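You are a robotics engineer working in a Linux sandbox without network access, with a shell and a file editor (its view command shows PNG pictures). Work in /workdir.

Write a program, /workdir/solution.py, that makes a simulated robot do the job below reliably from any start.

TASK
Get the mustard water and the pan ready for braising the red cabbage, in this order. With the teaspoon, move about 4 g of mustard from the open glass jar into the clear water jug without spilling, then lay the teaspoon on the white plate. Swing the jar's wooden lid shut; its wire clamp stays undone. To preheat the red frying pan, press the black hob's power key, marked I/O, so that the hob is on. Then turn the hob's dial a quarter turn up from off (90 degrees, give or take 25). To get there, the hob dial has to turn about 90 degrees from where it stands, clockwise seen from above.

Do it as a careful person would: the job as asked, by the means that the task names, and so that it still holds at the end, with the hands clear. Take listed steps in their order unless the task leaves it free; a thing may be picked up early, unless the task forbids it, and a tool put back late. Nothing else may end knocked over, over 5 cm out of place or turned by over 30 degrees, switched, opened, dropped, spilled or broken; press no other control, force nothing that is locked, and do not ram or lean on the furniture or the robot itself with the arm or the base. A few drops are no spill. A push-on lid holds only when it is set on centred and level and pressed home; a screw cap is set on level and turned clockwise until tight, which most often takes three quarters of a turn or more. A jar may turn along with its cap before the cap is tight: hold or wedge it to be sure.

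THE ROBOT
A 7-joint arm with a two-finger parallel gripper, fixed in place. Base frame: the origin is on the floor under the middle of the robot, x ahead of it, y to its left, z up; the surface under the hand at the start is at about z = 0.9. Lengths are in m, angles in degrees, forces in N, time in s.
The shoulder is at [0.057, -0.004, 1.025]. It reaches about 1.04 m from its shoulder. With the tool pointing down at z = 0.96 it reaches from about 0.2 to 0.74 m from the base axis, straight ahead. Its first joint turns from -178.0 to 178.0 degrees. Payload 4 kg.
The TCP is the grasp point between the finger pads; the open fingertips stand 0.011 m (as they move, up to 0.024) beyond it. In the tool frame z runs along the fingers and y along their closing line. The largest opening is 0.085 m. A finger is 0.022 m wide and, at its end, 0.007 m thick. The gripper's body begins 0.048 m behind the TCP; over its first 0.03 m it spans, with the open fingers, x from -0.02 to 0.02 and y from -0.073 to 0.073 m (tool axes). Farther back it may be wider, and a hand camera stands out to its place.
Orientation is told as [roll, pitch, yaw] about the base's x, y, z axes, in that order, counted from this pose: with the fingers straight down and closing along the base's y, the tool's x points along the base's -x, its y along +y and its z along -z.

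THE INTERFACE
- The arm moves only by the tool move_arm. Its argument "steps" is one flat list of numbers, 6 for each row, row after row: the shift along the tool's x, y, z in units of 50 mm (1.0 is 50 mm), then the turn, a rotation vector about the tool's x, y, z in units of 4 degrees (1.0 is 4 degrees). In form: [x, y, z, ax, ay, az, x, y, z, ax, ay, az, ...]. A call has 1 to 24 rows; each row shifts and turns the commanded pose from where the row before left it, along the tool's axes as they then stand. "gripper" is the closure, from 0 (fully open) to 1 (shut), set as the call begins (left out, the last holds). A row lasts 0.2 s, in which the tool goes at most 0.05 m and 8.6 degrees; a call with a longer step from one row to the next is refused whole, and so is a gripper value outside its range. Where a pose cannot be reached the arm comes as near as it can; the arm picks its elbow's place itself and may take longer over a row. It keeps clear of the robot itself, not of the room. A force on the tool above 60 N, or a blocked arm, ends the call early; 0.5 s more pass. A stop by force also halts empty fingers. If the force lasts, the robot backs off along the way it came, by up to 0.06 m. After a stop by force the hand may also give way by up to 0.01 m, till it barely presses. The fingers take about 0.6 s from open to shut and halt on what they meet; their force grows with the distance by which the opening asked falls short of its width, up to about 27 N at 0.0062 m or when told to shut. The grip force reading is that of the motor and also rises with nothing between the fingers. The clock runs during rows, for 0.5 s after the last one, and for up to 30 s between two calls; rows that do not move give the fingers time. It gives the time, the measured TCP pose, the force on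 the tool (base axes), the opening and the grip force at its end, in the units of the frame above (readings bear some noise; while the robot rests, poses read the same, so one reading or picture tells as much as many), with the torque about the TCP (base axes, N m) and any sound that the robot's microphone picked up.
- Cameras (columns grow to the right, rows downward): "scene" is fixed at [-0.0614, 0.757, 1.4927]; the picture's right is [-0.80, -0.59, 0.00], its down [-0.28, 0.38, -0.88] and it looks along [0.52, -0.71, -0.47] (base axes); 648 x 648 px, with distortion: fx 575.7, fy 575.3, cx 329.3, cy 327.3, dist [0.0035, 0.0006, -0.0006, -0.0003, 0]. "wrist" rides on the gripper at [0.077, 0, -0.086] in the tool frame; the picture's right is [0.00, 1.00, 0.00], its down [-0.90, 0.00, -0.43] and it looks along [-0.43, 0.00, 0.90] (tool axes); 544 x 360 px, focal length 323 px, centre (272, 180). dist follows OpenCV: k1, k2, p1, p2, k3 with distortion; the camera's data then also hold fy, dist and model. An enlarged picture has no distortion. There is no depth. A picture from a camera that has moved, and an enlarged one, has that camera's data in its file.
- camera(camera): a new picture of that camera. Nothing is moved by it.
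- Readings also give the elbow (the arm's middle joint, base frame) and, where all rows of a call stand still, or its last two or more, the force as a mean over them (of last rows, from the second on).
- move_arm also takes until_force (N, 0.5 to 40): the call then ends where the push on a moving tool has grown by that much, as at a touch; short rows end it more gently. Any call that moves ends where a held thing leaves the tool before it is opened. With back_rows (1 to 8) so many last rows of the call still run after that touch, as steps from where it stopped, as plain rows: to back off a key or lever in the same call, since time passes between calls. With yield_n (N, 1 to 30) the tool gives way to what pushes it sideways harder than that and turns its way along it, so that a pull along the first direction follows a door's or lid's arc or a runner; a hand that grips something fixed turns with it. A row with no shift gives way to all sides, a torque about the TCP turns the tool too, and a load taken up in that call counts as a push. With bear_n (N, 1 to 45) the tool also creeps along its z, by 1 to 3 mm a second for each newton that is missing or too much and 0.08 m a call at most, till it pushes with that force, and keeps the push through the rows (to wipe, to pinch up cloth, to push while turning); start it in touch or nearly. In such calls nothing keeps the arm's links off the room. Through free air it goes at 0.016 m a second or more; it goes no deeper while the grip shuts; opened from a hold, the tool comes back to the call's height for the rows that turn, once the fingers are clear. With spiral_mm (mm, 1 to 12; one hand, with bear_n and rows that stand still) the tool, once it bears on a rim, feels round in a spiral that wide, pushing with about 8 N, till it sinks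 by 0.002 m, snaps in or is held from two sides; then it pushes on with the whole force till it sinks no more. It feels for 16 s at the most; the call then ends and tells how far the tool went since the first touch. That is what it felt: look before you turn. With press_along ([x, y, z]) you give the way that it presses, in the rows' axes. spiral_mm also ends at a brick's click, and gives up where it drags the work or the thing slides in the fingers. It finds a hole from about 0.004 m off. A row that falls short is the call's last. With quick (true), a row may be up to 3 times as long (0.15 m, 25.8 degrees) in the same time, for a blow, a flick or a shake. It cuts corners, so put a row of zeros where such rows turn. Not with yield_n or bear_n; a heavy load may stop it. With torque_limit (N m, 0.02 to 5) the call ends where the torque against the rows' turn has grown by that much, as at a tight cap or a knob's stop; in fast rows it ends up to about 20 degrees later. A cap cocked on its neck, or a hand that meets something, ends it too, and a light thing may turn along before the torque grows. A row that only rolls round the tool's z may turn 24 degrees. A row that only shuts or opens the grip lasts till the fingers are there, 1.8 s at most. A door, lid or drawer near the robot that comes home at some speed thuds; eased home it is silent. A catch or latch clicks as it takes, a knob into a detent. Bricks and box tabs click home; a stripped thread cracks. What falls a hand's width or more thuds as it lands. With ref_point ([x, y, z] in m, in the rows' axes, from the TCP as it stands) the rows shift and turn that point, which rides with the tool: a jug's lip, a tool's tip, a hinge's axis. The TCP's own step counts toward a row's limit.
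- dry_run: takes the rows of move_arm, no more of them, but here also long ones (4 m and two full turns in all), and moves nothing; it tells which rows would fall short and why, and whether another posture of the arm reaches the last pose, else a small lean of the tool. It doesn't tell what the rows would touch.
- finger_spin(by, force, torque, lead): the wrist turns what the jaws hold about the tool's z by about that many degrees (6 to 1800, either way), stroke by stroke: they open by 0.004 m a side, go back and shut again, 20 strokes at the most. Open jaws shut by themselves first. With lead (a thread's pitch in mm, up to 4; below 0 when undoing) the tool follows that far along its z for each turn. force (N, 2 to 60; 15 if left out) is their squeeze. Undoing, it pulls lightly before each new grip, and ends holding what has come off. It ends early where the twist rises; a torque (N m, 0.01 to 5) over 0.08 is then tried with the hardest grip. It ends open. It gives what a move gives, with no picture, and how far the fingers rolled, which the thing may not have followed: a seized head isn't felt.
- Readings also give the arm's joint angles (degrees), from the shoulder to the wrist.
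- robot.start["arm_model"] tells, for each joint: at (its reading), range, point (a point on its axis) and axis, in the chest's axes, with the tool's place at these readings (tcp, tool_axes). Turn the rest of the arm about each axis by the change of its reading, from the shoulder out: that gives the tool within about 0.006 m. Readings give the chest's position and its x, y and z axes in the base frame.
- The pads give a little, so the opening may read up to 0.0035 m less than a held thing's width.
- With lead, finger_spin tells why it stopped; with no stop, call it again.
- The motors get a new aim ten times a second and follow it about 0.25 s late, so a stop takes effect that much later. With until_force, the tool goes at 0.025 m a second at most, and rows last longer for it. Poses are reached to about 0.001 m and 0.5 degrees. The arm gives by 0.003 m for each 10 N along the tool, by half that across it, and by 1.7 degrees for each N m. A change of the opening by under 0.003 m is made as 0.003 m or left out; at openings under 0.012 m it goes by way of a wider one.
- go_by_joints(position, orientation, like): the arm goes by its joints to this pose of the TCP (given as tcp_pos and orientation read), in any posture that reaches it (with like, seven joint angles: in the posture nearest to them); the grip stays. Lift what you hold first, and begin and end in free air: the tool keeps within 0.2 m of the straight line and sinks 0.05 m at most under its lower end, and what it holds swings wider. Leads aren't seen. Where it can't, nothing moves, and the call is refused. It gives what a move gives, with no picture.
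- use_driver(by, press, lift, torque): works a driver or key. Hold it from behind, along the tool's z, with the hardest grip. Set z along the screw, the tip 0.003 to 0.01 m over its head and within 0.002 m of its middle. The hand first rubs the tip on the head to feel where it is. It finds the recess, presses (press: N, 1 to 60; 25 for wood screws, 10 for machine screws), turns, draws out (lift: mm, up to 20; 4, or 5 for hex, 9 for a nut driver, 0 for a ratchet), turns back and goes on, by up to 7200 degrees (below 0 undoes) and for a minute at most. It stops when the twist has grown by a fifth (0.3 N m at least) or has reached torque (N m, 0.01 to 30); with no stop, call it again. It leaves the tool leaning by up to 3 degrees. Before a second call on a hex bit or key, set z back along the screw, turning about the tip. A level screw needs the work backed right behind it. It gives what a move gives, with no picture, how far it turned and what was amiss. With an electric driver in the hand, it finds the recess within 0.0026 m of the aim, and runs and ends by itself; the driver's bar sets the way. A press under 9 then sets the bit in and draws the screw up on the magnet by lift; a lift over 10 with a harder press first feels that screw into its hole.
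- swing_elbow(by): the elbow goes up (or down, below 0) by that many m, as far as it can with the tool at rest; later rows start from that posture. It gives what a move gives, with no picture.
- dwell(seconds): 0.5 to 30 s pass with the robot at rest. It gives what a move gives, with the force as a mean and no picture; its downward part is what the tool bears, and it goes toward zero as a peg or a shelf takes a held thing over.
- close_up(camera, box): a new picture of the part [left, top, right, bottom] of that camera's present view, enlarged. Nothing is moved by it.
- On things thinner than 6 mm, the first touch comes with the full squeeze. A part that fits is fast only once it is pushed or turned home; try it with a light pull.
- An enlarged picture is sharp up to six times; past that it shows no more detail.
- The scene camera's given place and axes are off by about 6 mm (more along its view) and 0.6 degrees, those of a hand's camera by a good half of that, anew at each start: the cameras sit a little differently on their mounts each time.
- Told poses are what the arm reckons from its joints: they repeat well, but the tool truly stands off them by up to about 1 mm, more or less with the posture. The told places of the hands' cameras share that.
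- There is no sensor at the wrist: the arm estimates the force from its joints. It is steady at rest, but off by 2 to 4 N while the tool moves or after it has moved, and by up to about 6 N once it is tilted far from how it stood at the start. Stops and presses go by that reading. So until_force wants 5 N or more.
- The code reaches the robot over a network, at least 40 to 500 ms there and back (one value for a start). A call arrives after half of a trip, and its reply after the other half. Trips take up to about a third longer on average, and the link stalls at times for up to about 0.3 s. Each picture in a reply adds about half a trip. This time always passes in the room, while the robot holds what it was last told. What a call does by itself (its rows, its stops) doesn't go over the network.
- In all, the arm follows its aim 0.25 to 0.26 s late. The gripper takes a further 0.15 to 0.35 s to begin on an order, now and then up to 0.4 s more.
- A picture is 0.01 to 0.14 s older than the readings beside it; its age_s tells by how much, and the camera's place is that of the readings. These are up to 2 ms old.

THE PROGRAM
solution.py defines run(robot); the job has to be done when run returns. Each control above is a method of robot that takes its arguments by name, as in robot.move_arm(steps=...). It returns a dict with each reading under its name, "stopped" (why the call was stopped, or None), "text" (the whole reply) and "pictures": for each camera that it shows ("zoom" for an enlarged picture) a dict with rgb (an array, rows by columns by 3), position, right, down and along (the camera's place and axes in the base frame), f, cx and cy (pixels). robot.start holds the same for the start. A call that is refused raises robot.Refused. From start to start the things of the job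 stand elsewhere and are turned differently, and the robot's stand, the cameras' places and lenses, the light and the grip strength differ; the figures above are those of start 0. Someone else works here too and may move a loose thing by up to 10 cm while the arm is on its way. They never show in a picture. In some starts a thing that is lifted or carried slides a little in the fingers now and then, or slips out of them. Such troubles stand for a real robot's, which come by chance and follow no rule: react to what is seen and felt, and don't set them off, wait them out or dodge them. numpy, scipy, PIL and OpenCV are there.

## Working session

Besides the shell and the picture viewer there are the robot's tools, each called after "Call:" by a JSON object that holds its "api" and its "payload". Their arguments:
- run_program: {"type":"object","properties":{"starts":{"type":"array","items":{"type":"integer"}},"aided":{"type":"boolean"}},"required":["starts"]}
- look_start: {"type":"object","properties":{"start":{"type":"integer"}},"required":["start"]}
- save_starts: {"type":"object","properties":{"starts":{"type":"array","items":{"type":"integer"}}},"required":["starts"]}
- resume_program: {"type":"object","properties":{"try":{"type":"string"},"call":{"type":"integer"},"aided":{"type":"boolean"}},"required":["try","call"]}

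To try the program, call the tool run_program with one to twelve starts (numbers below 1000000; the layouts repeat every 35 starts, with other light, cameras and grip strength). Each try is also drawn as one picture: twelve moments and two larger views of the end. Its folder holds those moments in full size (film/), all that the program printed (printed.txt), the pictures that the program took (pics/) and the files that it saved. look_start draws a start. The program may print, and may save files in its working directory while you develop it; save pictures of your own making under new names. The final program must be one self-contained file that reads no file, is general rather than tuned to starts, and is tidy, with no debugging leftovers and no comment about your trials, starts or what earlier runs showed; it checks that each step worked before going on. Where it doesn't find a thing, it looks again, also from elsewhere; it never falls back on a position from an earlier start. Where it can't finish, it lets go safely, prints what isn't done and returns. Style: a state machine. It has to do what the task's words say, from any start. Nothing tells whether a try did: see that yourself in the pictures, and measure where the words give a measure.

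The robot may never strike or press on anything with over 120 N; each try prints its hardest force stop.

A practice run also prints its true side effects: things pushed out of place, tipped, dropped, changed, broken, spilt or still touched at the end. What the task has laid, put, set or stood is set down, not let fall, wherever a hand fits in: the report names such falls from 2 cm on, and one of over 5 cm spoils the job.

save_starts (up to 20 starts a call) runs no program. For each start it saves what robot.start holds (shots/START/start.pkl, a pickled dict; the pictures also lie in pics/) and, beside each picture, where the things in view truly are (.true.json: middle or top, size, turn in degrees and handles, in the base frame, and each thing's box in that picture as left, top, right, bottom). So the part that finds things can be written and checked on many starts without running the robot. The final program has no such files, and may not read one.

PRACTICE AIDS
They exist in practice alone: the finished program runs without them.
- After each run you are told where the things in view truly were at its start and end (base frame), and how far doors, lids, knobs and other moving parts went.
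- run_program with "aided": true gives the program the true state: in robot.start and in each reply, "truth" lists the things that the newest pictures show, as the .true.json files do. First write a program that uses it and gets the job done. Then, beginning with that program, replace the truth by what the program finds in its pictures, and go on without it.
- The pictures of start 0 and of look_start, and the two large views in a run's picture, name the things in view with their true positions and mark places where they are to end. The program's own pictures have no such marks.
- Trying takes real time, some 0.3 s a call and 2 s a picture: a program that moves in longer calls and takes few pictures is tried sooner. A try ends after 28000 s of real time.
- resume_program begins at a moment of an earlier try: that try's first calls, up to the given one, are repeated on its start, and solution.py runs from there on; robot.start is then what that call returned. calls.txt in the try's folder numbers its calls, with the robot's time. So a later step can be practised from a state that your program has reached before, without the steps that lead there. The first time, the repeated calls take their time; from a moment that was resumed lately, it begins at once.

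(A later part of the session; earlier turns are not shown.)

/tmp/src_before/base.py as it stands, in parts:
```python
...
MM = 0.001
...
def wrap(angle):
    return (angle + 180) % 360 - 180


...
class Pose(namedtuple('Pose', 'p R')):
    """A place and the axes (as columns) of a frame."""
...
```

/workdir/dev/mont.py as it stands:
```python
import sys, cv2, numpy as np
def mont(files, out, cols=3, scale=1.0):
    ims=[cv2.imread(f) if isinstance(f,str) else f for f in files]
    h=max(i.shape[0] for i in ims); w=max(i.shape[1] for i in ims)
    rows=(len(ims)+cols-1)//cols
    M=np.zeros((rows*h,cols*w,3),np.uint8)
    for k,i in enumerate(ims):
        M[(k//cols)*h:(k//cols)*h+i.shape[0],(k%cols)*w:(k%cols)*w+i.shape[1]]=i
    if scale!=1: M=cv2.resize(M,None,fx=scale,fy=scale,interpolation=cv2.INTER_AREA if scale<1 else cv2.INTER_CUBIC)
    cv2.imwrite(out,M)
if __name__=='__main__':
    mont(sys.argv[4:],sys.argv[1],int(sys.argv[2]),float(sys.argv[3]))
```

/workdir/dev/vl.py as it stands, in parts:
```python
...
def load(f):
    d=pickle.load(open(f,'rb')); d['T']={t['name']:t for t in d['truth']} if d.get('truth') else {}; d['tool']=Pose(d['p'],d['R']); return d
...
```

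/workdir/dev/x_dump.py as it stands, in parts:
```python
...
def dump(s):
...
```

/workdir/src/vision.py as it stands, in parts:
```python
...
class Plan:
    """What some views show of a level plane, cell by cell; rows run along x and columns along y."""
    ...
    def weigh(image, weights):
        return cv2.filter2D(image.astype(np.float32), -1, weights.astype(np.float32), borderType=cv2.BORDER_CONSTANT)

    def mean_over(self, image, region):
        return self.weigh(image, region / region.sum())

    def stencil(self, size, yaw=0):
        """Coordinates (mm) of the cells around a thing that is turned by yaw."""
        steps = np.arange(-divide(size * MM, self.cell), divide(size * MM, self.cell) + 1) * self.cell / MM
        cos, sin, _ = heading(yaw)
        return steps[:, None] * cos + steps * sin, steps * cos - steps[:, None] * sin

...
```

View /workdir/view/a.png

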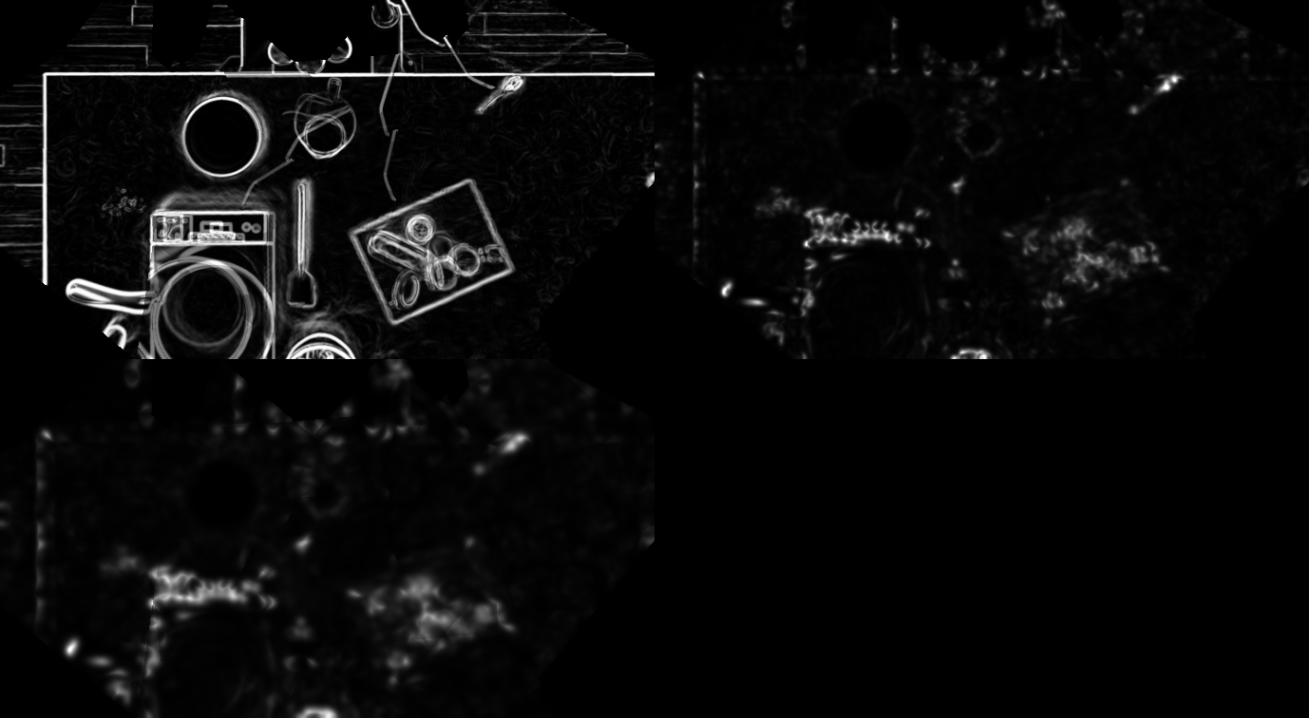

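```bash
cd /workdir/dev && cat > t79.py <<'E'
from vl import *
D=pickle.load(open('/tmp/sv.pkl','rb')); part=int(sys.argv[1])
plan=Plan.__new__(Plan); plan.cell=2.5*MM
res={}
for d in D[part::2]:
    t=Pose(*d['t']); busy=d['busy']; clutter=np.where(d['seen'],busy,0.2)+d['unpale']/8; steel=busy*(1-d['sat'])
    near_t=np.hypot(*(d['points'][...,:2]-t.p[:2]).transpose(2,0,1)); best={}
    for yaw in range(0,360,6):
        x, y = plan.stencil(150, yaw)
        bowl, handle = np.hypot(x / 22, y / 14), np.hypot(x - np.clip(x, -113, -25), y)
        outside = (bowl > 1.4) & (handle > 11); near = outside & ((bowl < 2.1) | (handle < 22))
        ends = [near & (np.abs(y) < 8) & (side * x > 0) for side in (1, -1)]
        around = sum(share * region / region.sum() for share, region in zip((1, 0.3, 0.3), (near, *ends)))
        left, right = (np.maximum(plan.mean_over(busy, (bowl < 1) & (side * y > 3)),0) for side in (1, -1))
        h=np.maximum(plan.mean_over(steel, handle < 5),0); c=plan.weigh(clutter, around); tg=np.maximum(plan.mean_over(d['tang'][3.5],bowl<1),0)
        c2=plan.weigh(np.where(d['seen'],d['tang'][3.5]+busy/2,0.2)+d['unpale']/8,around)
        V={'old':np.cbrt(left*right*h)-c,'t*h':np.sqrt(1.5*tg*h)-c,'t*h-c2':np.sqrt(1.5*tg*h)-c2,'lr t h':np.cbrt(np.sqrt(left*right)*1.5*tg*h)-c,'lr t h-c2':np.cbrt(np.sqrt(left*right)*1.5*tg*h)-c2,'t t h-c2':np.cbrt((1.5*tg)**2*h)-c2}
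        for k,s in V.items():
            s=np.where(d['searched'],s,-9); b=best.setdefault(k,[-9,-9,None,-9])
            if abs(wrap(yaw-t.yaw))<10: b[0]=max(b[0],s[near_t<0.012].max())
            else: b[3]=max(b[3],s[near_t<0.13].max())
            f=np.where(near_t>0.13,s,-9)
            if f.max()>b[1]: b[1]=f.max(); b[2]=d['points'].reshape(-1,3)[f.argmax()][:2]
    for k,b in best.items(): res.setdefault((d['kind'],k),[]).append((d['name'],*b))
pickle.dump(res,open('/tmp/r%d.pkl'%part,'wb'))
E
cat > t80.py <<'E'
from vl import *
A,B=[pickle.load(open('/tmp/r%d.pkl'%i,'rb')) for i in (0,1)]
for k in sorted(set(A)|set(B)):
    r=A.get(k,[])+B.get(k,[]); t=np.array([x[1] for x in r]); f=np.array([x[2] for x in r]); w=np.array([x[4] for x in r])
    print(k,'true',np.sort(t)[:3],'med %.2f'%np.median(t),'false',np.sort(f)[-3:],'margin',np.sort(t-f)[:3],r[np.argmin(t-f)][0],r[np.argmax(f)][3],'vs wrong yaw',np.sort(t-w)[:2])
E
export OMP_NUM_THREADS=1; time (python t79.py 0 & python t79.py 1; wait); python t80.py
```

```text
('hover', 'lr t h') true [0.41 0.42 0.42] med 0.48 false [0.08 0.08 0.11] margin [0.34 0.36 0.38] 030_start111 [0.19 0.32] vs wrong yaw [0.1  0.12]
('hover', 'lr t h-c2') true [0.38 0.39 0.39] med 0.44 false [0.07 0.08 0.13] margin [0.31 0.33 0.34] 027_start8 [0.19 0.31] vs wrong yaw [0.07 0.09]
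('hover', 'old') true [0.48 0.49 0.5 ] med 0.54 false [0.14 0.14 0.15] margin [0.34 0.38 0.4 ] 027_start8 [0.19 0.32] vs wrong yaw [0.12 0.13]
('hover', 't t h-c2') true [0.32 0.32 0.33] med 0.40 false [0.05 0.06 0.09] margin [0.28 0.3  0.3 ] 030_start111 [0.19 0.31] vs wrong yaw [0.05 0.07]
('hover', 't*h') true [0.34 0.34 0.35] med 0.43 false [0.08 0.08 0.1 ] margin [0.27 0.31 0.32] 030_start111 [0.19 0.32] vs wrong yaw [0.09 0.11]
('hover', 't*h-c2') true [0.31 0.32 0.33] med 0.40 false [0.07 0.08 0.12] margin [0.26 0.27 0.28] 030_start111 [0.19 0.31] vs wrong yaw [0.06 0.08]
('survey', 'lr t h') true [0.23 0.24 0.36] med 0.45 false [0.29 0.31 0.31] margin [-0.01 -0.    0.09] 037_start26 [ 0.79 -0.53] vs wrong yaw [-0.    0.01]
('survey', 'lr t h-c2') true [0.25 0.26 0.35] med 0.44 false [0.31 0.31 0.32] margin [-0.05 -0.04  0.08] 039_start26 [ 0.76 -0.62] vs wrong yaw [-0.02  0.01]
('survey', 'old') true [0.31 0.33 0.43] med 0.53 false [0.38 0.46 0.47] margin [-0.02 -0.01  0.09] 039_start26 [ 0.76 -0.46] vs wrong yaw [0.01 0.01]
('survey', 't t h-c2') true [0.18 0.19 0.27] med 0.36 false [0.24 0.24 0.26] margin [-0.03 -0.03  0.07] 037_start26 [ 0.79 -0.53] vs wrong yaw [-0.02 -0.01]
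('survey', 't*h') true [0.17 0.17 0.28] med 0.39 false [0.22 0.22 0.26] margin [0.01 0.01 0.06] 039_start26 [ 0.79 -0.53] vs wrong yaw [0.01 0.01]
('survey', 't*h-c2') true [0.18 0.19 0.28] med 0.37 false [0.27 0.27 0.27] margin [-0.08 -0.07  0.04] 039_start26 [ 0.76 -0.62] vs wrong yaw [-0.05 -0.02]
real	3m15.674s
user	4m26.014s
sys	0m5.089s
```

```bash
cd /workdir && wc -l src/*.py && cat build.sh && cat src/base.py
```

```text
  332 src/base.py
  670 src/job.py
  498 src/vision.py
 1500 total
#!/bin/sh
cd /workdir && cat src/base.py src/vision.py src/job.py "$@" > solution.py && python -m py_compile solution.py && wc -l solution.py
"""Mustard into the water jug, teaspoon onto the plate, jar lid shut, hob on, dial a quarter turn up.

A state machine (class Job) drives the arm. Every thing is found with the wrist camera and is looked at again right
before it is touched. Lengths are in metres and angles in degrees, in the base frame, unless a comment says otherwise.
"""
from collections import Counter, namedtuple

import cv2
import numpy as np
from scipy import ndimage
from scipy.spatial.transform import Rotation

MM = 0.001
COUNTER = 0.9


class Trouble(Exception):
    """A step did not go as it should."""


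# ---------------------------------------------------------------------------------------------------------- geometry

def vec(*values):
    return np.array(values, float)


UP = vec(0, 0, 1)
ORIGIN = vec(0, 0, 0)


def turn(axis, angle):
    return Rotation.from_euler(axis, angle, degrees=True).as_matrix()


def heading(angle):
    return vec(np.cos(np.radians(angle)), np.sin(np.radians(angle)), 0)


def angle_of(direction):
    return np.degrees(np.arctan2(direction[1], direction[0]))


def wrap(angle):
    return (angle + 180) % 360 - 180


def angle_between(R0, R1):
    return np.degrees(Rotation.from_matrix(R0.T @ R1).magnitude())


def at_height(point, z):
    return vec(point[0], point[1], z)


def apart(a, b):
    """Distance between two points, seen from above."""
    return np.hypot(a[0] - b[0], a[1] - b[1])


class Pose(namedtuple('Pose', 'p R')):
    """A place and the axes (as columns) of a frame."""

    def __matmul__(self, other):
        return Pose(self.p + self.R @ other.p, self.R @ other.R)

    def inverse(self):
        return Pose(-self.R.T @ self.p, self.R.T)

    def apply(self, points):
        return points @ self.R.T + self.p

    def shifted(self, by):
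        return Pose(self.p + by, self.R)

    @property
    def yaw(self):
        """Where the frame's x axis points, seen from above."""
        return angle_of(self.R[:, 0])


def lying(point, yaw, pitch=0):
    """An upright frame whose x axis points to yaw and dips by pitch."""
    return Pose(np.asarray(point, float), turn('z', yaw) @ turn('y', pitch))


def hand(part, point, yaw, lean):
    """The tool pose that has part (tool frame) at point, the fingers leaning toward yaw and the camera above them."""
    R = turn('z', yaw) @ turn('y', -lean) @ turn('x', 180)
    return Pose(point - R @ part, R)


# ----------------------------------------------------------------------------------------------------------- the arm

SHOULDER = vec(0.06, 0, 1.025)
UPPER_ARM, FOREARM, WRIST_TO_TCP = 0.421, 0.314, 0.31
STRETCH = 0.72                                   # the farthest that the wrist is sent from the shoulder
WRIST_BEND = 110                                 # and the most that it is bent
MAST = (vec(-0.05, 0.17, 1.6), 0.05)             # top and radius of the mast on the robot's stand
JOINT_ROOM = vec(25, 15, 25, 12, 25, 12, 25)     # so far from its ends a joint is at ease
TOOL_DOWN = np.diag([-1.0, 1.0, -1.0])
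FINGERTIP = vec(0, 0, 0.024)                     # tool frame, fingers nearly shut
LOWER_CORNER = vec(-0.011, 0, 0.024)
LENS = vec(0.077, 0, -0.086)
LENS_TILT = 25.5
TRAVEL_HEIGHT = 1.11                             # here the fingertips pass over all that stands within reach

# Balls (tool frame; radius) that cover the fingers, the gripper, the camera and the last link.
TOOL_BALLS = [((0, 0, 0.01), 0.03), ((0, 0, -0.05), 0.06), ((0, 0, -0.1), 0.06), ((0.077, 0, -0.086), 0.045),
              ((0, 0, -0.15), 0.048), ((0, 0, -0.2), 0.048), ((0, 0, -0.25), 0.048), ((0, 0, -0.31), 0.055)]


def bearing(point):
    return angle_of(point - SHOULDER)


def posture(tool):
    """Joint angles that give a tool pose with the elbow up."""
    span = tool.p - WRIST_TO_TCP * tool.R[:, 2] - SHOULDER
    bend = np.arccos(np.clip((span @ span - UPPER_ARM ** 2 - FOREARM ** 2) / (2 * UPPER_ARM * FOREARM), -1, 1))
    droop = np.arctan2(FOREARM * np.sin(bend), UPPER_ARM + FOREARM * np.cos(bend))
    bend, lift = np.degrees(bend), np.degrees(np.arctan2(np.hypot(*span[:2]), span[2]) - droop)
    forearm = lying(ORIGIN, angle_of(span), lift + bend).R
    a, b, c = Rotation.from_matrix(forearm.T @ tool.R @ turn('z', 180)).as_euler('ZYZ', degrees=True)
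    return vec(angle_of(span), lift, 0, bend, -a, b, -c)


def leaned_out(tool, angle):
    """The pose with the fingers pointing more away from the robot."""
    side = turn('z', bearing(tool.p))
    return Pose(tool.p, side @ turn('y', -angle) @ side.T @ tool.R)


def overhead(tool, z):
    """The pose raised to at least z; leaned out and drawn in as far as the wrist and the arm's reach ask for."""
    tool = Pose(at_height(tool.p, max(z, tool.p[2])), tool.R)
    leaned = [leaned_out(tool, angle) for angle in range(0, 45, 4)]
    tool = min(leaned, key=lambda pose: max(posture(pose)[5], WRIST_BEND))
    span = tool.p - WRIST_TO_TCP * tool.R[:, 2] - SHOULDER
    excess = np.hypot(*span[:2]) - np.sqrt(max(STRETCH ** 2 - span[2] ** 2, 0))
    return tool.shifted(-max(excess, 0) * heading(angle_of(span)))


class Chain:
    """The arm's joints and links, to foresee where a move will take them."""

    def __init__(self, start):
        model = start['arm_model']
        chest = Pose(np.array(start['chest position']), np.array(start['chest axes']).T)
        self.zero = np.array(model['at'])
        self.low, self.high = np.array(model['range']).T
        self.points = chest.apply(np.array(model['point']))
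        self.axes = np.array(model['axis']) @ chest.R.T
        self.tool = chest @ Pose(np.array(model['tcp']), np.array(model['tool_axes']).T)

    def place(self, joints):
        """The tool's pose, and a point and the direction of each joint's axis."""
        turns = Rotation.from_rotvec(self.axes * (joints - self.zero)[:, None], degrees=True).as_matrix()
        link, points, axes = Pose(ORIGIN, np.eye(3)), [], []
        for point, axis, R in zip(self.points, self.axes, turns):
            points.append(link.apply(point))
            axes.append(link.R @ axis)
            link = link @ Pose(point - R @ point, R)
        return link @ self.tool, np.array(points), np.array(axes)

    def track(self, joints, poses):
        """The joint angles at each pose, when the joints always move as little as they can."""
        postures = []
        for pose in poses:
            for _ in range(2):
                tool, points, axes = self.place(joints)
                miss = np.r_[pose.p - tool.p, Rotation.from_matrix(pose.R @ tool.R.T).as_rotvec()]
                J = np.r_[np.cross(axes, tool.p - points).T, axes.T]
                joints = joints + np.degrees(J.T @ np.linalg.solve(J @ J.T + 1e-5 * np.eye(6), miss))
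            postures.append(joints)
        return postures

    def ease(self, joints, obstacles=()):
        """Room to the joints' ends and to obstacles (top, radius): 1 is ample, below 0 there is none."""
        tool, points, _ = self.place(joints)
        margins = [(np.minimum(joints - self.low, self.high - joints) / JOINT_ROOM).min() - 0.3, (joints[3] - 18) / 20]
        links = np.vstack([np.linspace(points[1], points[3], 6), np.linspace(points[3], points[5], 6)])
        centres = np.vstack([tool.apply(np.array([ball for ball, _ in TOOL_BALLS])), links])
        radii = np.r_[[radius for _, radius in TOOL_BALLS], np.full(len(links), 0.05)]
        margins.append((links[:, 2].min() - COUNTER - 0.09) / 0.03)
        for top, radius in [MAST, *obstacles]:
            aside = np.maximum(np.linalg.norm(centres[:, :2] - top[:2], axis=1) - radius, 0)
            margins.append((np.hypot(aside, np.maximum(centres[:, 2] - top[2], 0)) - radii).min() / 0.03)
        return min(1.0, *margins)


def divide(length, step):
    return int(np.ceil(abs(length) / step))


def straight(start, end, step, spin, pivot=ORIGIN):
    """Poses, one to a row, that take the point pivot (tool frame) along a straight line."""
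    a, b = start.apply(pivot), end.apply(pivot)
    twist = Rotation.from_matrix(start.R.T @ end.R).as_rotvec()
    rows = max(1, divide(np.linalg.norm(b - a) + np.linalg.norm(twist) * np.linalg.norm(pivot), step),
               divide(np.degrees(np.linalg.norm(twist)), spin))
    shares = np.arange(1, rows + 1) / rows
    axes = [start.R @ Rotation.from_rotvec(twist * share).as_matrix() for share in shares]
    return [Pose(a + (b - a) * share - R @ pivot, R) for share, R in zip(shares, axes)]


def around(start, end, step, spin, pivot, roll):
    """Poses that swing the point pivot around the first joint; roll is the last joint's angle at the start."""
    def polar(pose, near):
        point = pose.apply(pivot)
        yaw = angle_of(pose.R[:, 1]) + 90
        offset = near + wrap(yaw - bearing(point) - near)
        return vec(apart(point, SHOULDER), bearing(point), point[2], offset), turn('z', -yaw) @ pose.R

    (a, lean_a), (b, lean_b) = polar(start, roll), polar(end, 0)
    twist = Rotation.from_matrix(lean_a.T @ lean_b).as_rotvec()

    def pose_at(share):
        radius, swing, z, offset = a + (b - a) * share
        R = turn('z', swing + offset) @ lean_a @ Rotation.from_rotvec(twist * share).as_matrix()
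        return Pose(at_height(SHOULDER + radius * heading(swing), z) - R @ pivot, R)

    probes = [pose_at(share) for share in np.linspace(0, 1, 11)]
    rows = max(max(divide(10 * np.linalg.norm(u.p - v.p), step), divide(10 * angle_between(u.R, v.R), spin), 1)
               for u, v in zip(probes, probes[1:]))
    return [pose_at(row / rows) for row in range(1, rows + 1)]


class Arm:
    """The robot's moves, told as poses in the base frame."""

    ROWS = 24

    def __init__(self, robot):
        self.robot = robot
        self.chain = Chain(robot.start)
        self.hold = None                         # the pose in the tool frame of the teaspoon, while it is held
        self.note(robot.start)

    @property
    def pivot(self):
        return ORIGIN if self.hold is None else self.hold.p

    def note(self, reply):
        R = Rotation.from_euler('xyz', reply['orientation'], degrees=True).as_matrix() @ TOOL_DOWN
        self.pose = Pose(np.array(reply['tcp_pos'], float), R)
        self.width, self.joints = reply['width'], np.array(reply['joint angles'])
        self.stopped, self.text = reply['stopped'], reply['text']

    def steps(self, poses):
        moves = [a.inverse() @ b for a, b in zip([self.pose, *poses], poses)]
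        rows = [np.r_[move.p / 0.05, Rotation.from_matrix(move.R).as_rotvec(degrees=True) / 4] for move in moves]
        return np.concatenate(rows).tolist()

    def is_at(self, pose, within, degrees):
        return np.linalg.norm(self.pose.p - pose.p) < within and angle_between(self.pose.R, pose.R) < degrees

    def follow(self, poses, **options):
        """Run through the poses, 0.2 s each."""
        for first in range(0, len(poses), self.ROWS):
            part = poses[first:first + self.ROWS]
            self.note(self.robot.move_arm(steps=self.steps(part), **options))
            if self.stopped or not self.is_at(part[-1], 8 * MM, 1.8):
                raise Trouble('the arm did not get there: %s' % (self.stopped or 'it fell short'))

    def move(self, pose, step=0.035, spin=6.5, **options):
        self.follow(straight(self.pose, pose, step, spin, self.pivot) + [pose], **options)

    def lift(self, by, step=0.015):
        self.move(self.pose.shifted(by * UP), step)

    def settle(self, pose):
        """Take out what is left of the error after a move."""
        if not self.is_at(pose, 0.5 * MM, 0.4):
            self.move(pose)

    def ease(self, pose, obstacles=()):
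        return self.chain.ease(posture(pose), obstacles)

    def ease_along(self, poses, joints, obstacles=()):
        return min(self.chain.ease(then, obstacles) for then in self.chain.track(joints, poses))

    def way_to(self, pose, step=0.04, spin=6.5):
        return around(self.pose, pose, step, spin, self.pivot, self.joints[6])

    def rise(self, z=TRAVEL_HEIGHT, **options):
        if self.pose.p[2] < z - 5 * MM:
            self.move(overhead(self.pose, z), **options)

    def go_by_joints(self, pose):
        """Tell whether the joints have a way to the pose, and take it."""
        orientation = Rotation.from_matrix(pose.R @ TOOL_DOWN).as_euler('xyz', degrees=True)
        try:
            self.note(self.robot.go_by_joints(position=pose.p.tolist(), orientation=orientation.tolist(),
                                              like=posture(pose).tolist()))
        except self.robot.Refused:
            return False
        if self.stopped:
            raise Trouble('the arm did not get there: %s' % self.stopped)
        return True

    def travel(self, pose):
        """Go over the things and down to pose; by the joints where the direct way would leave the arm ill placed."""
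        height = TRAVEL_HEIGHT + max(0, *(-(R @ self.pivot)[2] for R in (self.pose.R, pose.R)))
        self.rise(height)
        above = overhead(pose, height)
        poses = self.way_to(above) + straight(above, pose, 0.03, 6)
        postures = self.chain.track(self.joints, poses)
        if min(map(self.chain.ease, postures)) > -0.1 and np.abs(postures[-1] - posture(pose)).max() < 40:
            self.follow(poses + [pose])
            return
        height = TRAVEL_HEIGHT + 0.05 + np.linalg.norm(self.pivot)
        self.rise(height)
        above = overhead(pose, height)
        if not self.go_by_joints(above):
            side = bearing(self.pose.p)
            self.go_by_joints(hand(ORIGIN, at_height(SHOULDER + 0.42 * heading(side), height + 0.05), side, 10))
            if not self.go_by_joints(above):
                self.follow(self.way_to(above))
        self.move(pose, step=0.03)

    def touch(self, way, force=6):
        """Go slowly along way until the tool meets something; tell whether it did."""
        poses = straight(self.pose, self.pose.shifted(way), max(2.5 * MM, np.linalg.norm(way) / 23), 1)
        self.note(self.robot.move_arm(steps=self.steps(poses), until_force=force))
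        return bool(self.stopped)

    def grip(self, closure, rows=5):
        self.note(self.robot.move_arm(steps=[0.0] * 6 * rows, gripper=closure))

    def wait(self, seconds):
        self.note(self.robot.dwell(seconds=seconds))
```

```bash
cd /workdir && sed -n 1,420p src/vision.py
```

```text
# ---------------------------------------------------------------------------------------------------------- pictures

SIGHT = turn('y', -LENS_TILT) @ UP
MOUNT = Pose(LENS, turn('y', -LENS_TILT) @ turn('z', 90))       # the wrist camera's nominal pose in the tool frame
FOCAL, PICTURE = 323.4, vec(544, 360)

# Edges of the right finger when it is open (tool frame, mm), each with its darker side on its left.
FINGER_EDGES = [((11, 43.95, -23), (11, 43.95, 8)), ((11, 49.1, 0), (11, 49.1, -24)),
                ((11, 48.1, -26.4), (11, 45, -26.4)), ((-11, 42.6, 7), (-11, 42.6, -13)),
                ((8, 42.6, 11), (-7, 42.6, 11))]


def search(score, spread, rounds=12, tries=240):
    """The offsets that score best, by rounds of random tries that close in on the best among them."""
    rng = np.random.default_rng(0)
    mean, root = np.zeros(len(spread)), np.diag(spread)
    for _ in range(rounds):
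        samples = mean + rng.standard_normal((tries, len(spread))) @ root
        best = samples[np.argsort(score(samples))[-tries // 10:]] - mean
        root = np.linalg.cholesky(best.T @ best / len(best) + 1e-10 * np.eye(len(spread))).T
        mean = mean + best.mean(axis=0)
    return mean


def offset_pose(offset):
    """A shift (mm) and a rotation vector (degrees) as a pose."""
    return Pose(offset[:3] * MM, Rotation.from_rotvec(offset[3:], degrees=True).as_matrix())


def displaced(points, offsets):
    """The points once for each of the offsets."""
    turns = Rotation.from_rotvec(offsets[:, 3:], degrees=True).as_matrix()
    moved = points.reshape(-1, 3) @ turns.transpose(0, 2, 1) + offsets[:, None, :3] * MM
    return moved.reshape(-1, *points.shape)


def refine(score, pose, spread, leash=0.0):
    """The pose near the given one that scores best; score takes a function that places points once for each try."""
    spread = np.array(spread, float)
    axes = np.eye(6)[spread > 0]

    def rate(samples):
        offsets = samples * (axes @ spread) @ axes
        return score(lambda points: pose.apply(displaced(points, offsets))) - leash * (samples ** 2).sum(axis=1)

    best = search(rate, np.ones(len(axes)), rounds=4 + 2 * len(axes))
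    return pose @ offset_pose(best * (axes @ spread) @ axes)


def blurred(image, sigma):
    return cv2.GaussianBlur(image, (0, 0), sigma)


def doubled(x, y):
    """A direction with its angle doubled, so that opposite ones count the same."""
    return np.stack([x * x - y * y, 2 * x * y], axis=-1)


def edge_field(rgb):
    """The doubled direction across the edge at each pixel, up to 1 long at clear edges."""
    down, across = np.gradient(blurred(rgb, 1), axis=(0, 1))
    power = (down ** 2 + across ** 2).mean(axis=-1)[..., None] + 1e-9
    return doubled(across, down).mean(axis=2) / power * np.tanh(np.sqrt(power) / 0.04) ** 2


def darkest(rgb):
    """The colour that is the last to burn out in strong light."""
    return rgb.min(axis=-1)


def legible(rgb):
    """1 where a picture can show an edge; 0 where it is burnt out."""
    return (blurred(darkest(rgb), 1.5) < 0.98 * darkest(rgb).max()).astype(np.float32)


def circle(radius, z=0.0, count=72):
    """Points counterclockwise around the z axis."""
    angles = np.linspace(0, 2 * np.pi, count, endpoint=False)
    return np.c_[radius * np.cos(angles), radius * np.sin(angles), np.full(count, z)]


class View:
    """A picture, the pose of the camera that took it, and which of its pixels are hidden."""

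    def __init__(self, rgb, eye, focal, centre):
        self.rgb, self.eye, self.focal, self.centre = rgb.astype(np.float32), eye, focal, centre - 0.5
        self.hidden = np.zeros(rgb.shape[:2], np.uint8)

    def pixels(self, points):
        seen = (points - self.eye.p) @ self.eye.R
        return seen[..., :2] / np.maximum(seen[..., 2:], 1e-3) * self.focal + self.centre

    def hide(self, points):
        hull = cv2.convexHull(np.clip(self.pixels(points), -3000, 3000).astype(np.int32))
        cv2.fillConvexPoly(self.hidden, hull, 1)

    def masked(self, image):
        image = image.astype(np.float32)
        image[self.hidden > 0] = np.nan
        return image

    @staticmethod
    def read(image, pixels):
        """The image's values at the pixels; not a number outside of it."""
        grid = pixels.reshape(len(pixels), -1, 2).astype(np.float32)
        values = cv2.remap(image, grid, None, cv2.INTER_LINEAR, borderValue=(np.nan,) * 4)
        return values.reshape(pixels.shape[:-1] + image.shape[2:])

    def trace(self, lines):
        """The pixels of lines of points, and at each the direction to the line's right."""
        pixels = self.pixels(lines)
        along = np.gradient(pixels, axis=-2)
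        return pixels, along[..., ::-1] * vec(-1, 1) / (np.linalg.norm(along, axis=-1, keepdims=True) + 1e-9)

    def step(self, image, lines, gap):
        """By how much the image's values grow across lines of points, from their left to their right."""
        pixels, right = self.trace(lines)
        return np.nan_to_num(self.read(image, pixels + gap * right) - self.read(image, pixels - gap * right))


def total(values):
    """One mean for each try."""
    return np.nan_to_num(values).reshape(len(values), -1).mean(axis=1)


def calibrate(pictures):
    """The camera's true pose in the tool frame, from the open fingers in pictures of differing backgrounds."""
    lightest = np.sort([picture.mean(axis=2) for picture in pictures], axis=0)[-2]
    view = View(lightest, MOUNT, FOCAL, PICTURE / 2)
    right = np.array([np.linspace(a, b, 24) for a, b in FINGER_EDGES]) * MM
    edges = np.concatenate([right, right[:, ::-1] * vec(1, -1, 1)])
    tool = Pose(ORIGIN, np.eye(3))
    for blur, spread in (5, (4, 4, 6, 0, 0, 0)), (2, (1, 1, 2, 0, 0, 0)), (1, (0.3,) * 6):
        image = blurred(view.rgb, blur)
        tool = refine(lambda place: total(view.step(image, place(edges), blur)), tool, spread)
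    return tool.inverse() @ MOUNT


def box(x, y, z):
    return np.array([(a, b, c) for a in x for b in y for c in z])


def wrist_view(picture, tool, width, mount, tint):
    """The view that a picture gives, in the counter's own colour and without the fingers."""
    view = View(picture['rgb'] / tint, tool @ mount, picture['f'], vec(picture['cx'], picture['cy']))
    y, z = width / 2 / MM, 25 - 13 * (width / 0.085) ** 2
    finger = box((-12, 12), (y - 1, y + 14), (z - 45, z))
    link = np.vstack([box((-15, 15), (y, y + 22), (z - 38, z - 60)), box((-20, 20), (y, 72), (-45, -55))])
    for part in finger, link:
        for side in 1, -1:
            view.hide(tool.apply(part * vec(1, side, 1) * MM))
    return view


def counter_tint(pictures):
    """The counter's colour, as the pictures show it."""
    colours = np.concatenate([picture[::4, ::4].reshape(-1, 3) for picture in pictures]).astype(float)
    pale = (colours.min(axis=1) > 0.7 * colours.max(axis=1)) & (colours.min(axis=1) > 70)
    return np.median(colours[pale], axis=0)


Area = namedtuple('Area', 'centre half ruled_out', defaults=[()])


class Plan:
    """What some views show of a level plane, cell by cell; rows run along x and columns along y."""

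    def __init__(self, views, area, z, cell, margin=0.0):
        half = np.broadcast_to(area.half, 2)
        x, y = [np.arange(-size, size + cell, cell) for size in half + margin]
        self.points = np.stack(np.broadcast_arrays(area.centre[0] + x[:, None], area.centre[1] + y, z), axis=-1)
        self.searched = np.outer(np.abs(x) <= half[0], np.abs(y) <= half[1])
        for point in area.ruled_out:
            self.searched &= np.linalg.norm(self.points[..., :2] - point[:2], axis=-1) > 0.06
        self.views, self.z, self.cell = views, z, cell
        self.rgb = self.layers(lambda rgb: rgb)

    def layers(self, feature):
        """A feature of each view's picture in each cell; not a number where the view does not show the cell."""
        images = [blurred(feature(view.rgb), 0.35 * self.cell * view.focal / abs(view.eye.p[2] - self.z))
                  for view in self.views]
        return np.array([view.read(view.masked(image), view.pixels(self.points))
                         for view, image in zip(self.views, images)])

    @staticmethod
    def merge(layers):
        """The mean over the views; 0 where none of them shows a cell."""
        return np.nansum(layers, axis=0) / np.maximum(np.isfinite(layers).sum(axis=0), 1)

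    @staticmethod
    def weigh(image, weights):
        return cv2.filter2D(image.astype(np.float32), -1, weights.astype(np.float32), borderType=cv2.BORDER_CONSTANT)

    def mean_over(self, image, region):
        return self.weigh(image, region / region.sum())

    def stencil(self, size, yaw=0):
        """Coordinates (mm) of the cells around a thing that is turned by yaw."""
        steps = np.arange(-divide(size * MM, self.cell), divide(size * MM, self.cell) + 1) * self.cell / MM
        cos, sin, _ = heading(yaw)
        return steps[:, None] * cos + steps * sin, steps * cos - steps[:, None] * sin

    def matcher(self, layers, faint):
        """A function that tells for each cell how well lines that are darker on their left fit there, -1 to 1."""
        slopes = np.gradient(layers, axis=(1, 2))
        fields = [self.merge(slope / (np.hypot(*slopes) + faint)) for slope in slopes]
        fields.append(np.nan_to_num(self.layers(legible)).max(axis=0))

        def match(lines):
            along = np.gradient(lines, axis=-2).reshape(-1, 3)
            along /= np.linalg.norm(along, axis=1, keepdims=True)
            cells = np.round(lines.reshape(-1, 3)[:, :2] / self.cell).astype(int)
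            reach = np.abs(cells).max()
            weights = np.zeros((3, 2 * reach + 1, 2 * reach + 1))
            for layer, values in zip(weights, (along[:, 1], -along[:, 0], 1)):
                np.add.at(layer, tuple(cells.T + reach), values / len(cells))
            x, y, shown = map(self.weigh, fields, weights)
            return (x + y) / np.maximum(shown, 0.6)

        return match

    def peak(self, scores, yaw=0):
        cell = np.unravel_index(np.argmax(np.where(self.searched, scores, -np.inf)), scores.shape)
        return float(scores[cell]), lying(self.points[cell], yaw)

    def best_turned(self, scores_at, yaws):
        return max((self.peak(scores_at(yaw), yaw) for yaw in yaws), key=lambda found: found[0])


def saturation(rgb):
    return 1 - rgb[..., 2] / (rgb[..., :2].max(axis=-1) + 0.02)


def paleness(rgb):
    """1 for the greys of the counter, the plate and the jug; 0 for what is dark or coloured."""
    return np.clip((0.4 - saturation(rgb)) / 0.1, 0, 1) * np.clip((rgb.mean(axis=-1) - 0.3) / 0.1, 0, 1)


def outline_strength(view, lines):
    """How clearly each of some lines of points shows as an edge."""
    pixels, right = view.trace(lines)
    field = np.nan_to_num(view.read(view.masked(blurred(edge_field(view.rgb), 0.8)), pixels))
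    return total((field * doubled(right[..., 0], right[..., 1])).sum(axis=-1))


def fit_outline(view, lines, pose, spread, blurs, leash=0.0):
    """Fit an outline to the edges in a view, from coarse to fine (blurs in mm); returns how well it fits, and where."""
    scale = view.focal / np.linalg.norm(pose.p - view.eye.p) * MM
    edges = edge_field(view.rgb)
    for blur in blurs:
        gap = max(blur * scale, 0.7)
        field = view.masked(blurred(edges, gap))

        def score(place):
            pixels, right = view.trace(place(lines))
            on, off = (np.nan_to_num(view.read(field, pixels + shift * right)) for shift in (0, 2 * gap + 2))
            return total(((on - off / 2) * doubled(right[..., 0], right[..., 1])).sum(axis=-1))

        pose = refine(score, pose, np.array(spread) * blur / blurs[0], leash)
    return score(lambda points: pose.apply(points[None]))[0], pose


def fit_steps(view, image, lines, pose, spread, blurs, faint):
    """Fit lines that are darker on their left, from coarse to fine; returns how well they fit, and where."""
    scale = view.focal / np.linalg.norm(pose.p - view.eye.p) * MM
    for blur in blurs:
        gap = max(blur * scale, 1)
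        soft = view.masked(blurred(image, 0.7 * gap))

        def score(place):
            return total(np.tanh(view.step(soft, place(lines), gap) / faint))

        pose = refine(score, pose, np.array(spread) * blur / blurs[0])
    seen = np.nan_to_num(view.read(view.masked(legible(view.rgb)), view.pixels(pose.apply(lines)))).mean()
    return score(lambda points: pose.apply(points[None]))[0] / max(seen, 0.35), pose


# --------------------------------------------------------------------------------------------------------- the teaspoon

# Each spot_ function searches an area in some views, and each fit_ function refines a pose in one view. They all
# return how well the thing fits, and its pose.

BOWL_HEIGHT = 9.6 * MM
SPOON_MIDDLE = vec(-0.0475, 0, 0)
HEAP_OF_A_GRAM = 205                             # square mm that a gram of mustard covers in the bowl

# The teaspoon's edge (mm), from the handle's end to the bowl's tip. Its frame has its origin in the middle of the
# bowl's rim and its x axis toward the tip.
SPOON_SHAPE = np.array([
    (-116, 2.6, -6.5), (-114.5, 4, -6.6), (-102.5, 4.4, -7.4), (-87.5, 3.7, -6), (-72.5, 3.1, -3.6),
    (-57.5, 2.4, -0.6), (-47.5, 2.2, 1.4), (-32.5, 2, 4.2), (-26.2, 2.4, 2.4), (-23.2, 3.8, 0.8), (-20.8, 7.1, 0.5),
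    (-16.4, 10.8, 0.4), (-10.4, 13.4, 0.4), (-2.4, 14.35, 0.4), (3.6, 13.8, 0.4), (9.6, 12.15, 0.4),
    (15.6, 9.35, 0.5), (20, 6.3, 0.8), (22.6, 2.3, 0.9)])
# The same when it lies overturned, on its neck and its tip; the foot of the dome mirrors the counter and does not show.
OVERTURNED_SHAPE = np.array([
    (-116, 2.6, 7.2), (-114.5, 4, 7.2), (-102.5, 4.4, 7.3), (-87.5, 3.7, 4.9), (-72.5, 3.1, 1.6), (-57.5, 2.4, -2.3),
    (-47.5, 2.2, -4.9), (-32.5, 2, -8.6), (-26.2, 2.4, -7.2), (-22, 3.4, -5.2), (-18.3, 6.2, -3.1), (-14.4, 9.5, -3.3),
    (-9.2, 11.8, -3.7), (-2.1, 12.6, -4.2), (3.2, 12.1, -4.5), (8.4, 10.7, -4.9), (13.7, 8.2, -5.4), (17.6, 5.5, -5.9),
    (19.9, 2, -6.2)])


def spoon_outline(shape, count=70):
    """The spoon's two edges, with the spoon on their left."""
    run = np.r_[0, np.cumsum(np.linalg.norm(np.diff(shape, axis=0), axis=1))]
    edge = np.array([np.interp(np.linspace(0, run[-1], count), run, column) for column in shape.T]).T * MM
    return np.array([edge * vec(1, -1, 1), edge[::-1]])


def spot_spoon(views, area):
    """The teaspoon is an island of edges: a full bowl, a handle, and little around them."""
    plan = Plan(views, area, COUNTER + BOWL_HEIGHT, 2.5 * MM, 0.14)
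    busy = plan.merge(plan.layers(lambda rgb: np.linalg.norm(edge_field(rgb), axis=-1)))
    clutter = np.where(np.isfinite(plan.rgb[..., 0]).any(axis=0), busy, 0.2) + plan.merge(1 - paleness(plan.rgb)) / 8
    steel = busy * (1 - plan.merge(np.clip((saturation(plan.rgb) - 0.5) / 0.2, 0, 1)))

    def scores_at(yaw):
        x, y = plan.stencil(150, yaw)
        bowl, handle = np.hypot(x / 22, y / 14), np.hypot(x - np.clip(x, -113, -25), y)
        outside = (bowl > 1.4) & (handle > 11)
        near = outside & ((bowl < 2.1) | (handle < 22))
        ends = [near & (np.abs(y) < 8) & (side * x > 0) for side in (1, -1)]
        around = sum(share * region / region.sum() for share, region in zip((1, 0.3, 0.3), (near, *ends)))
        left, right = (plan.mean_over(busy, (bowl < 1) & (side * y > 3)) for side in (1, -1))
        return np.cbrt(left * right * plan.mean_over(steel, handle < 5)) - plan.weigh(clutter, around)

    return plan.best_turned(scores_at, range(0, 360, 6))


def fit_rest(view, spoon):
    """Like fit_spoon, and how the teaspoon rests: level, rolled to one side of its bowl, or overturned."""
    level, keel = spoon_outline(SPOON_SHAPE), -0.0085 * UP
    rests = [('level', level), ('overturned', spoon_outline(OVERTURNED_SHAPE)),
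             *(('rolled', (level - keel) @ turn('x', roll) + keel) for roll in (18, -18))]
    fits = [(*fit_outline(view, lines, spoon, (3, 3, 0, 0, 0, 2.5), (2, 0.8, 0.3)), rest) for rest, lines in rests]
    return max(fits, key=lambda fit: fit[0])


def fit_spoon(view, spoon):
    return fit_rest(view, spoon)[:2]


def fit_held_spoon(view, tool, hold):
    """The teaspoon's pose in the tool frame; between the pads it may have slid and tipped."""
    pads = vec(hold.inverse().apply(FINGERTIP)[0] - 0.012, 0, -0.003)
    lines = spoon_outline(SPOON_SHAPE[5:], 45) - pads
    guesses = [tool @ hold @ lying(pads + vec(slide * MM, 0, 0), 0) for slide in (0, -5, -10, 5)]
    fits = [fit_outline(view, lines, guess, (2.5, 0.7, 1, 1.5, 2.5, 0.7), (0.7, 0.2), 0.003) for guess in guesses]
    score, pose = max(fits, key=lambda fit: fit[0])
    return score, tool.inverse() @ pose @ lying(-pads, 0)


def hide_spoon(view, spoon):
    for part in SPOON_SHAPE[:10], SPOON_SHAPE[9:]:
        corners = [part * vec(1, side, 1) + vec(ahead, side * 1.5, dz)
                   for side in (1, -1) for ahead in (-1.5, 1.5) for dz in (1, -3)]
        view.hide(spoon.apply(np.vstack(corners) * MM))


def mustard_in_bowl(view, spoon):
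    """Grams of mustard in the teaspoon, from the size of the light heap; the steel around a heap mirrors it darkly."""
    cell = 0.25
    x, y = np.meshgrid(np.arange(-20, 19.5, cell), np.arange(-15, 15, cell), indexing='ij')
    rgb = np.nan_to_num(view.read(view.rgb, view.pixels(spoon.apply(np.stack([x, y, 0 * x + 0.5], axis=-1) * MM))))
    inset = np.interp(x, SPOON_SHAPE[:, 0], SPOON_SHAPE[:, 1]) - np.abs(y)
    if np.percentile(saturation(rgb)[inset > 1.5], 25) < 0.55:
        return 0.0
    green = blurred(rgb[..., 1], 1)
    core, fringe = (np.abs(x - 8) < 5) & (np.abs(y) < 4), (x < -5) & (inset > 1) & (inset < 2.5)
    light = green > (np.median(green[core]) + np.median(green[fringe])) / 2
    patches, _ = ndimage.label(ndimage.binary_opening(light & (inset > 1), iterations=6))
    return (np.bincount(patches[patches > 0], minlength=1).max() * cell ** 2 / HEAP_OF_A_GRAM) ** 1.5


# --------------------------------------------------------------------------------------- the jar, the jug and the plate

JAR_RIM, JUG_RIM, WATER, PLATE_TOP = COUNTER + vec(0.113, 0.145, 0.038, 0.02)
HINGE = vec(0.0412, 0, -0.012)                   # in the jar's frame: origin in its mouth, x axis toward the hinge
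LID_OPEN = 125


def spot_jar(views, area):
    plan = Plan(views, area, JAR_RIM - 0.008, 2 * MM, 0.04)
    colour = saturation(plan.rgb)
    yellow = plan.mean_over(plan.merge(np.clip((colour - 0.7) / 0.15, 0, 1)), np.hypot(*plan.stencil(35)) < 24)
    score, mustard = plan.peak(yellow * plan.matcher(-colour, 0.02)(circle(0.028)))
    return score, lying(at_height(mustard.p, JAR_RIM), 0)


def fit_jar(view, jar):
    """The grey wire ring around the jar's neck stands out from the yellow inside and the cloth outside."""
    colour = saturation(view.rgb)
    _, jar = fit_steps(view, -colour, circle(0.028, -0.008)[None], jar, (3, 3, 0, 0, 0, 0), (2,), 0.4)
    scale = view.focal / np.linalg.norm(jar.p - view.eye.p) * MM
    colour = view.masked(blurred(colour, 0.6 * scale))
    rings = np.array([circle(radius * MM, -0.013) for radius in (28.5, 31, 33.5)])

    def score(place):
        inside, ring, outside = view.read(colour, view.pixels(place(rings))).transpose(1, 0, 2)
        return total(np.tanh((np.minimum(inside, outside) - ring) / 0.2))

    jar = refine(score, jar, (1, 1, 0, 0, 0, 0))
    return score(lambda points: jar.apply(points[None]))[0], jar


def lid_pose(angle):
    """The lid's frame, on the lid's axis and level with the hinge, in the jar's frame."""
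    return lying(HINGE, 0, angle) @ lying(-HINGE * vec(1, 0, 0), 0)


def find_open_lid(view, jar):
    """The jar turned so that the rings of its open lid fit best, and how well they do."""
    rings = lid_pose(LID_OPEN).apply(np.array([circle(0.024, 0.006), circle(0.026, 0.010), circle(0.021, 0.012)]))
    jars = [lying(jar.p, yaw) for yaw in np.arange(0, 360, 0.5)]
    scores = outline_strength(view, np.array([turned.apply(rings) for turned in jars]))
    return scores.max(), jars[np.argmax(scores)]


def mustard_shows(view, jar):
```

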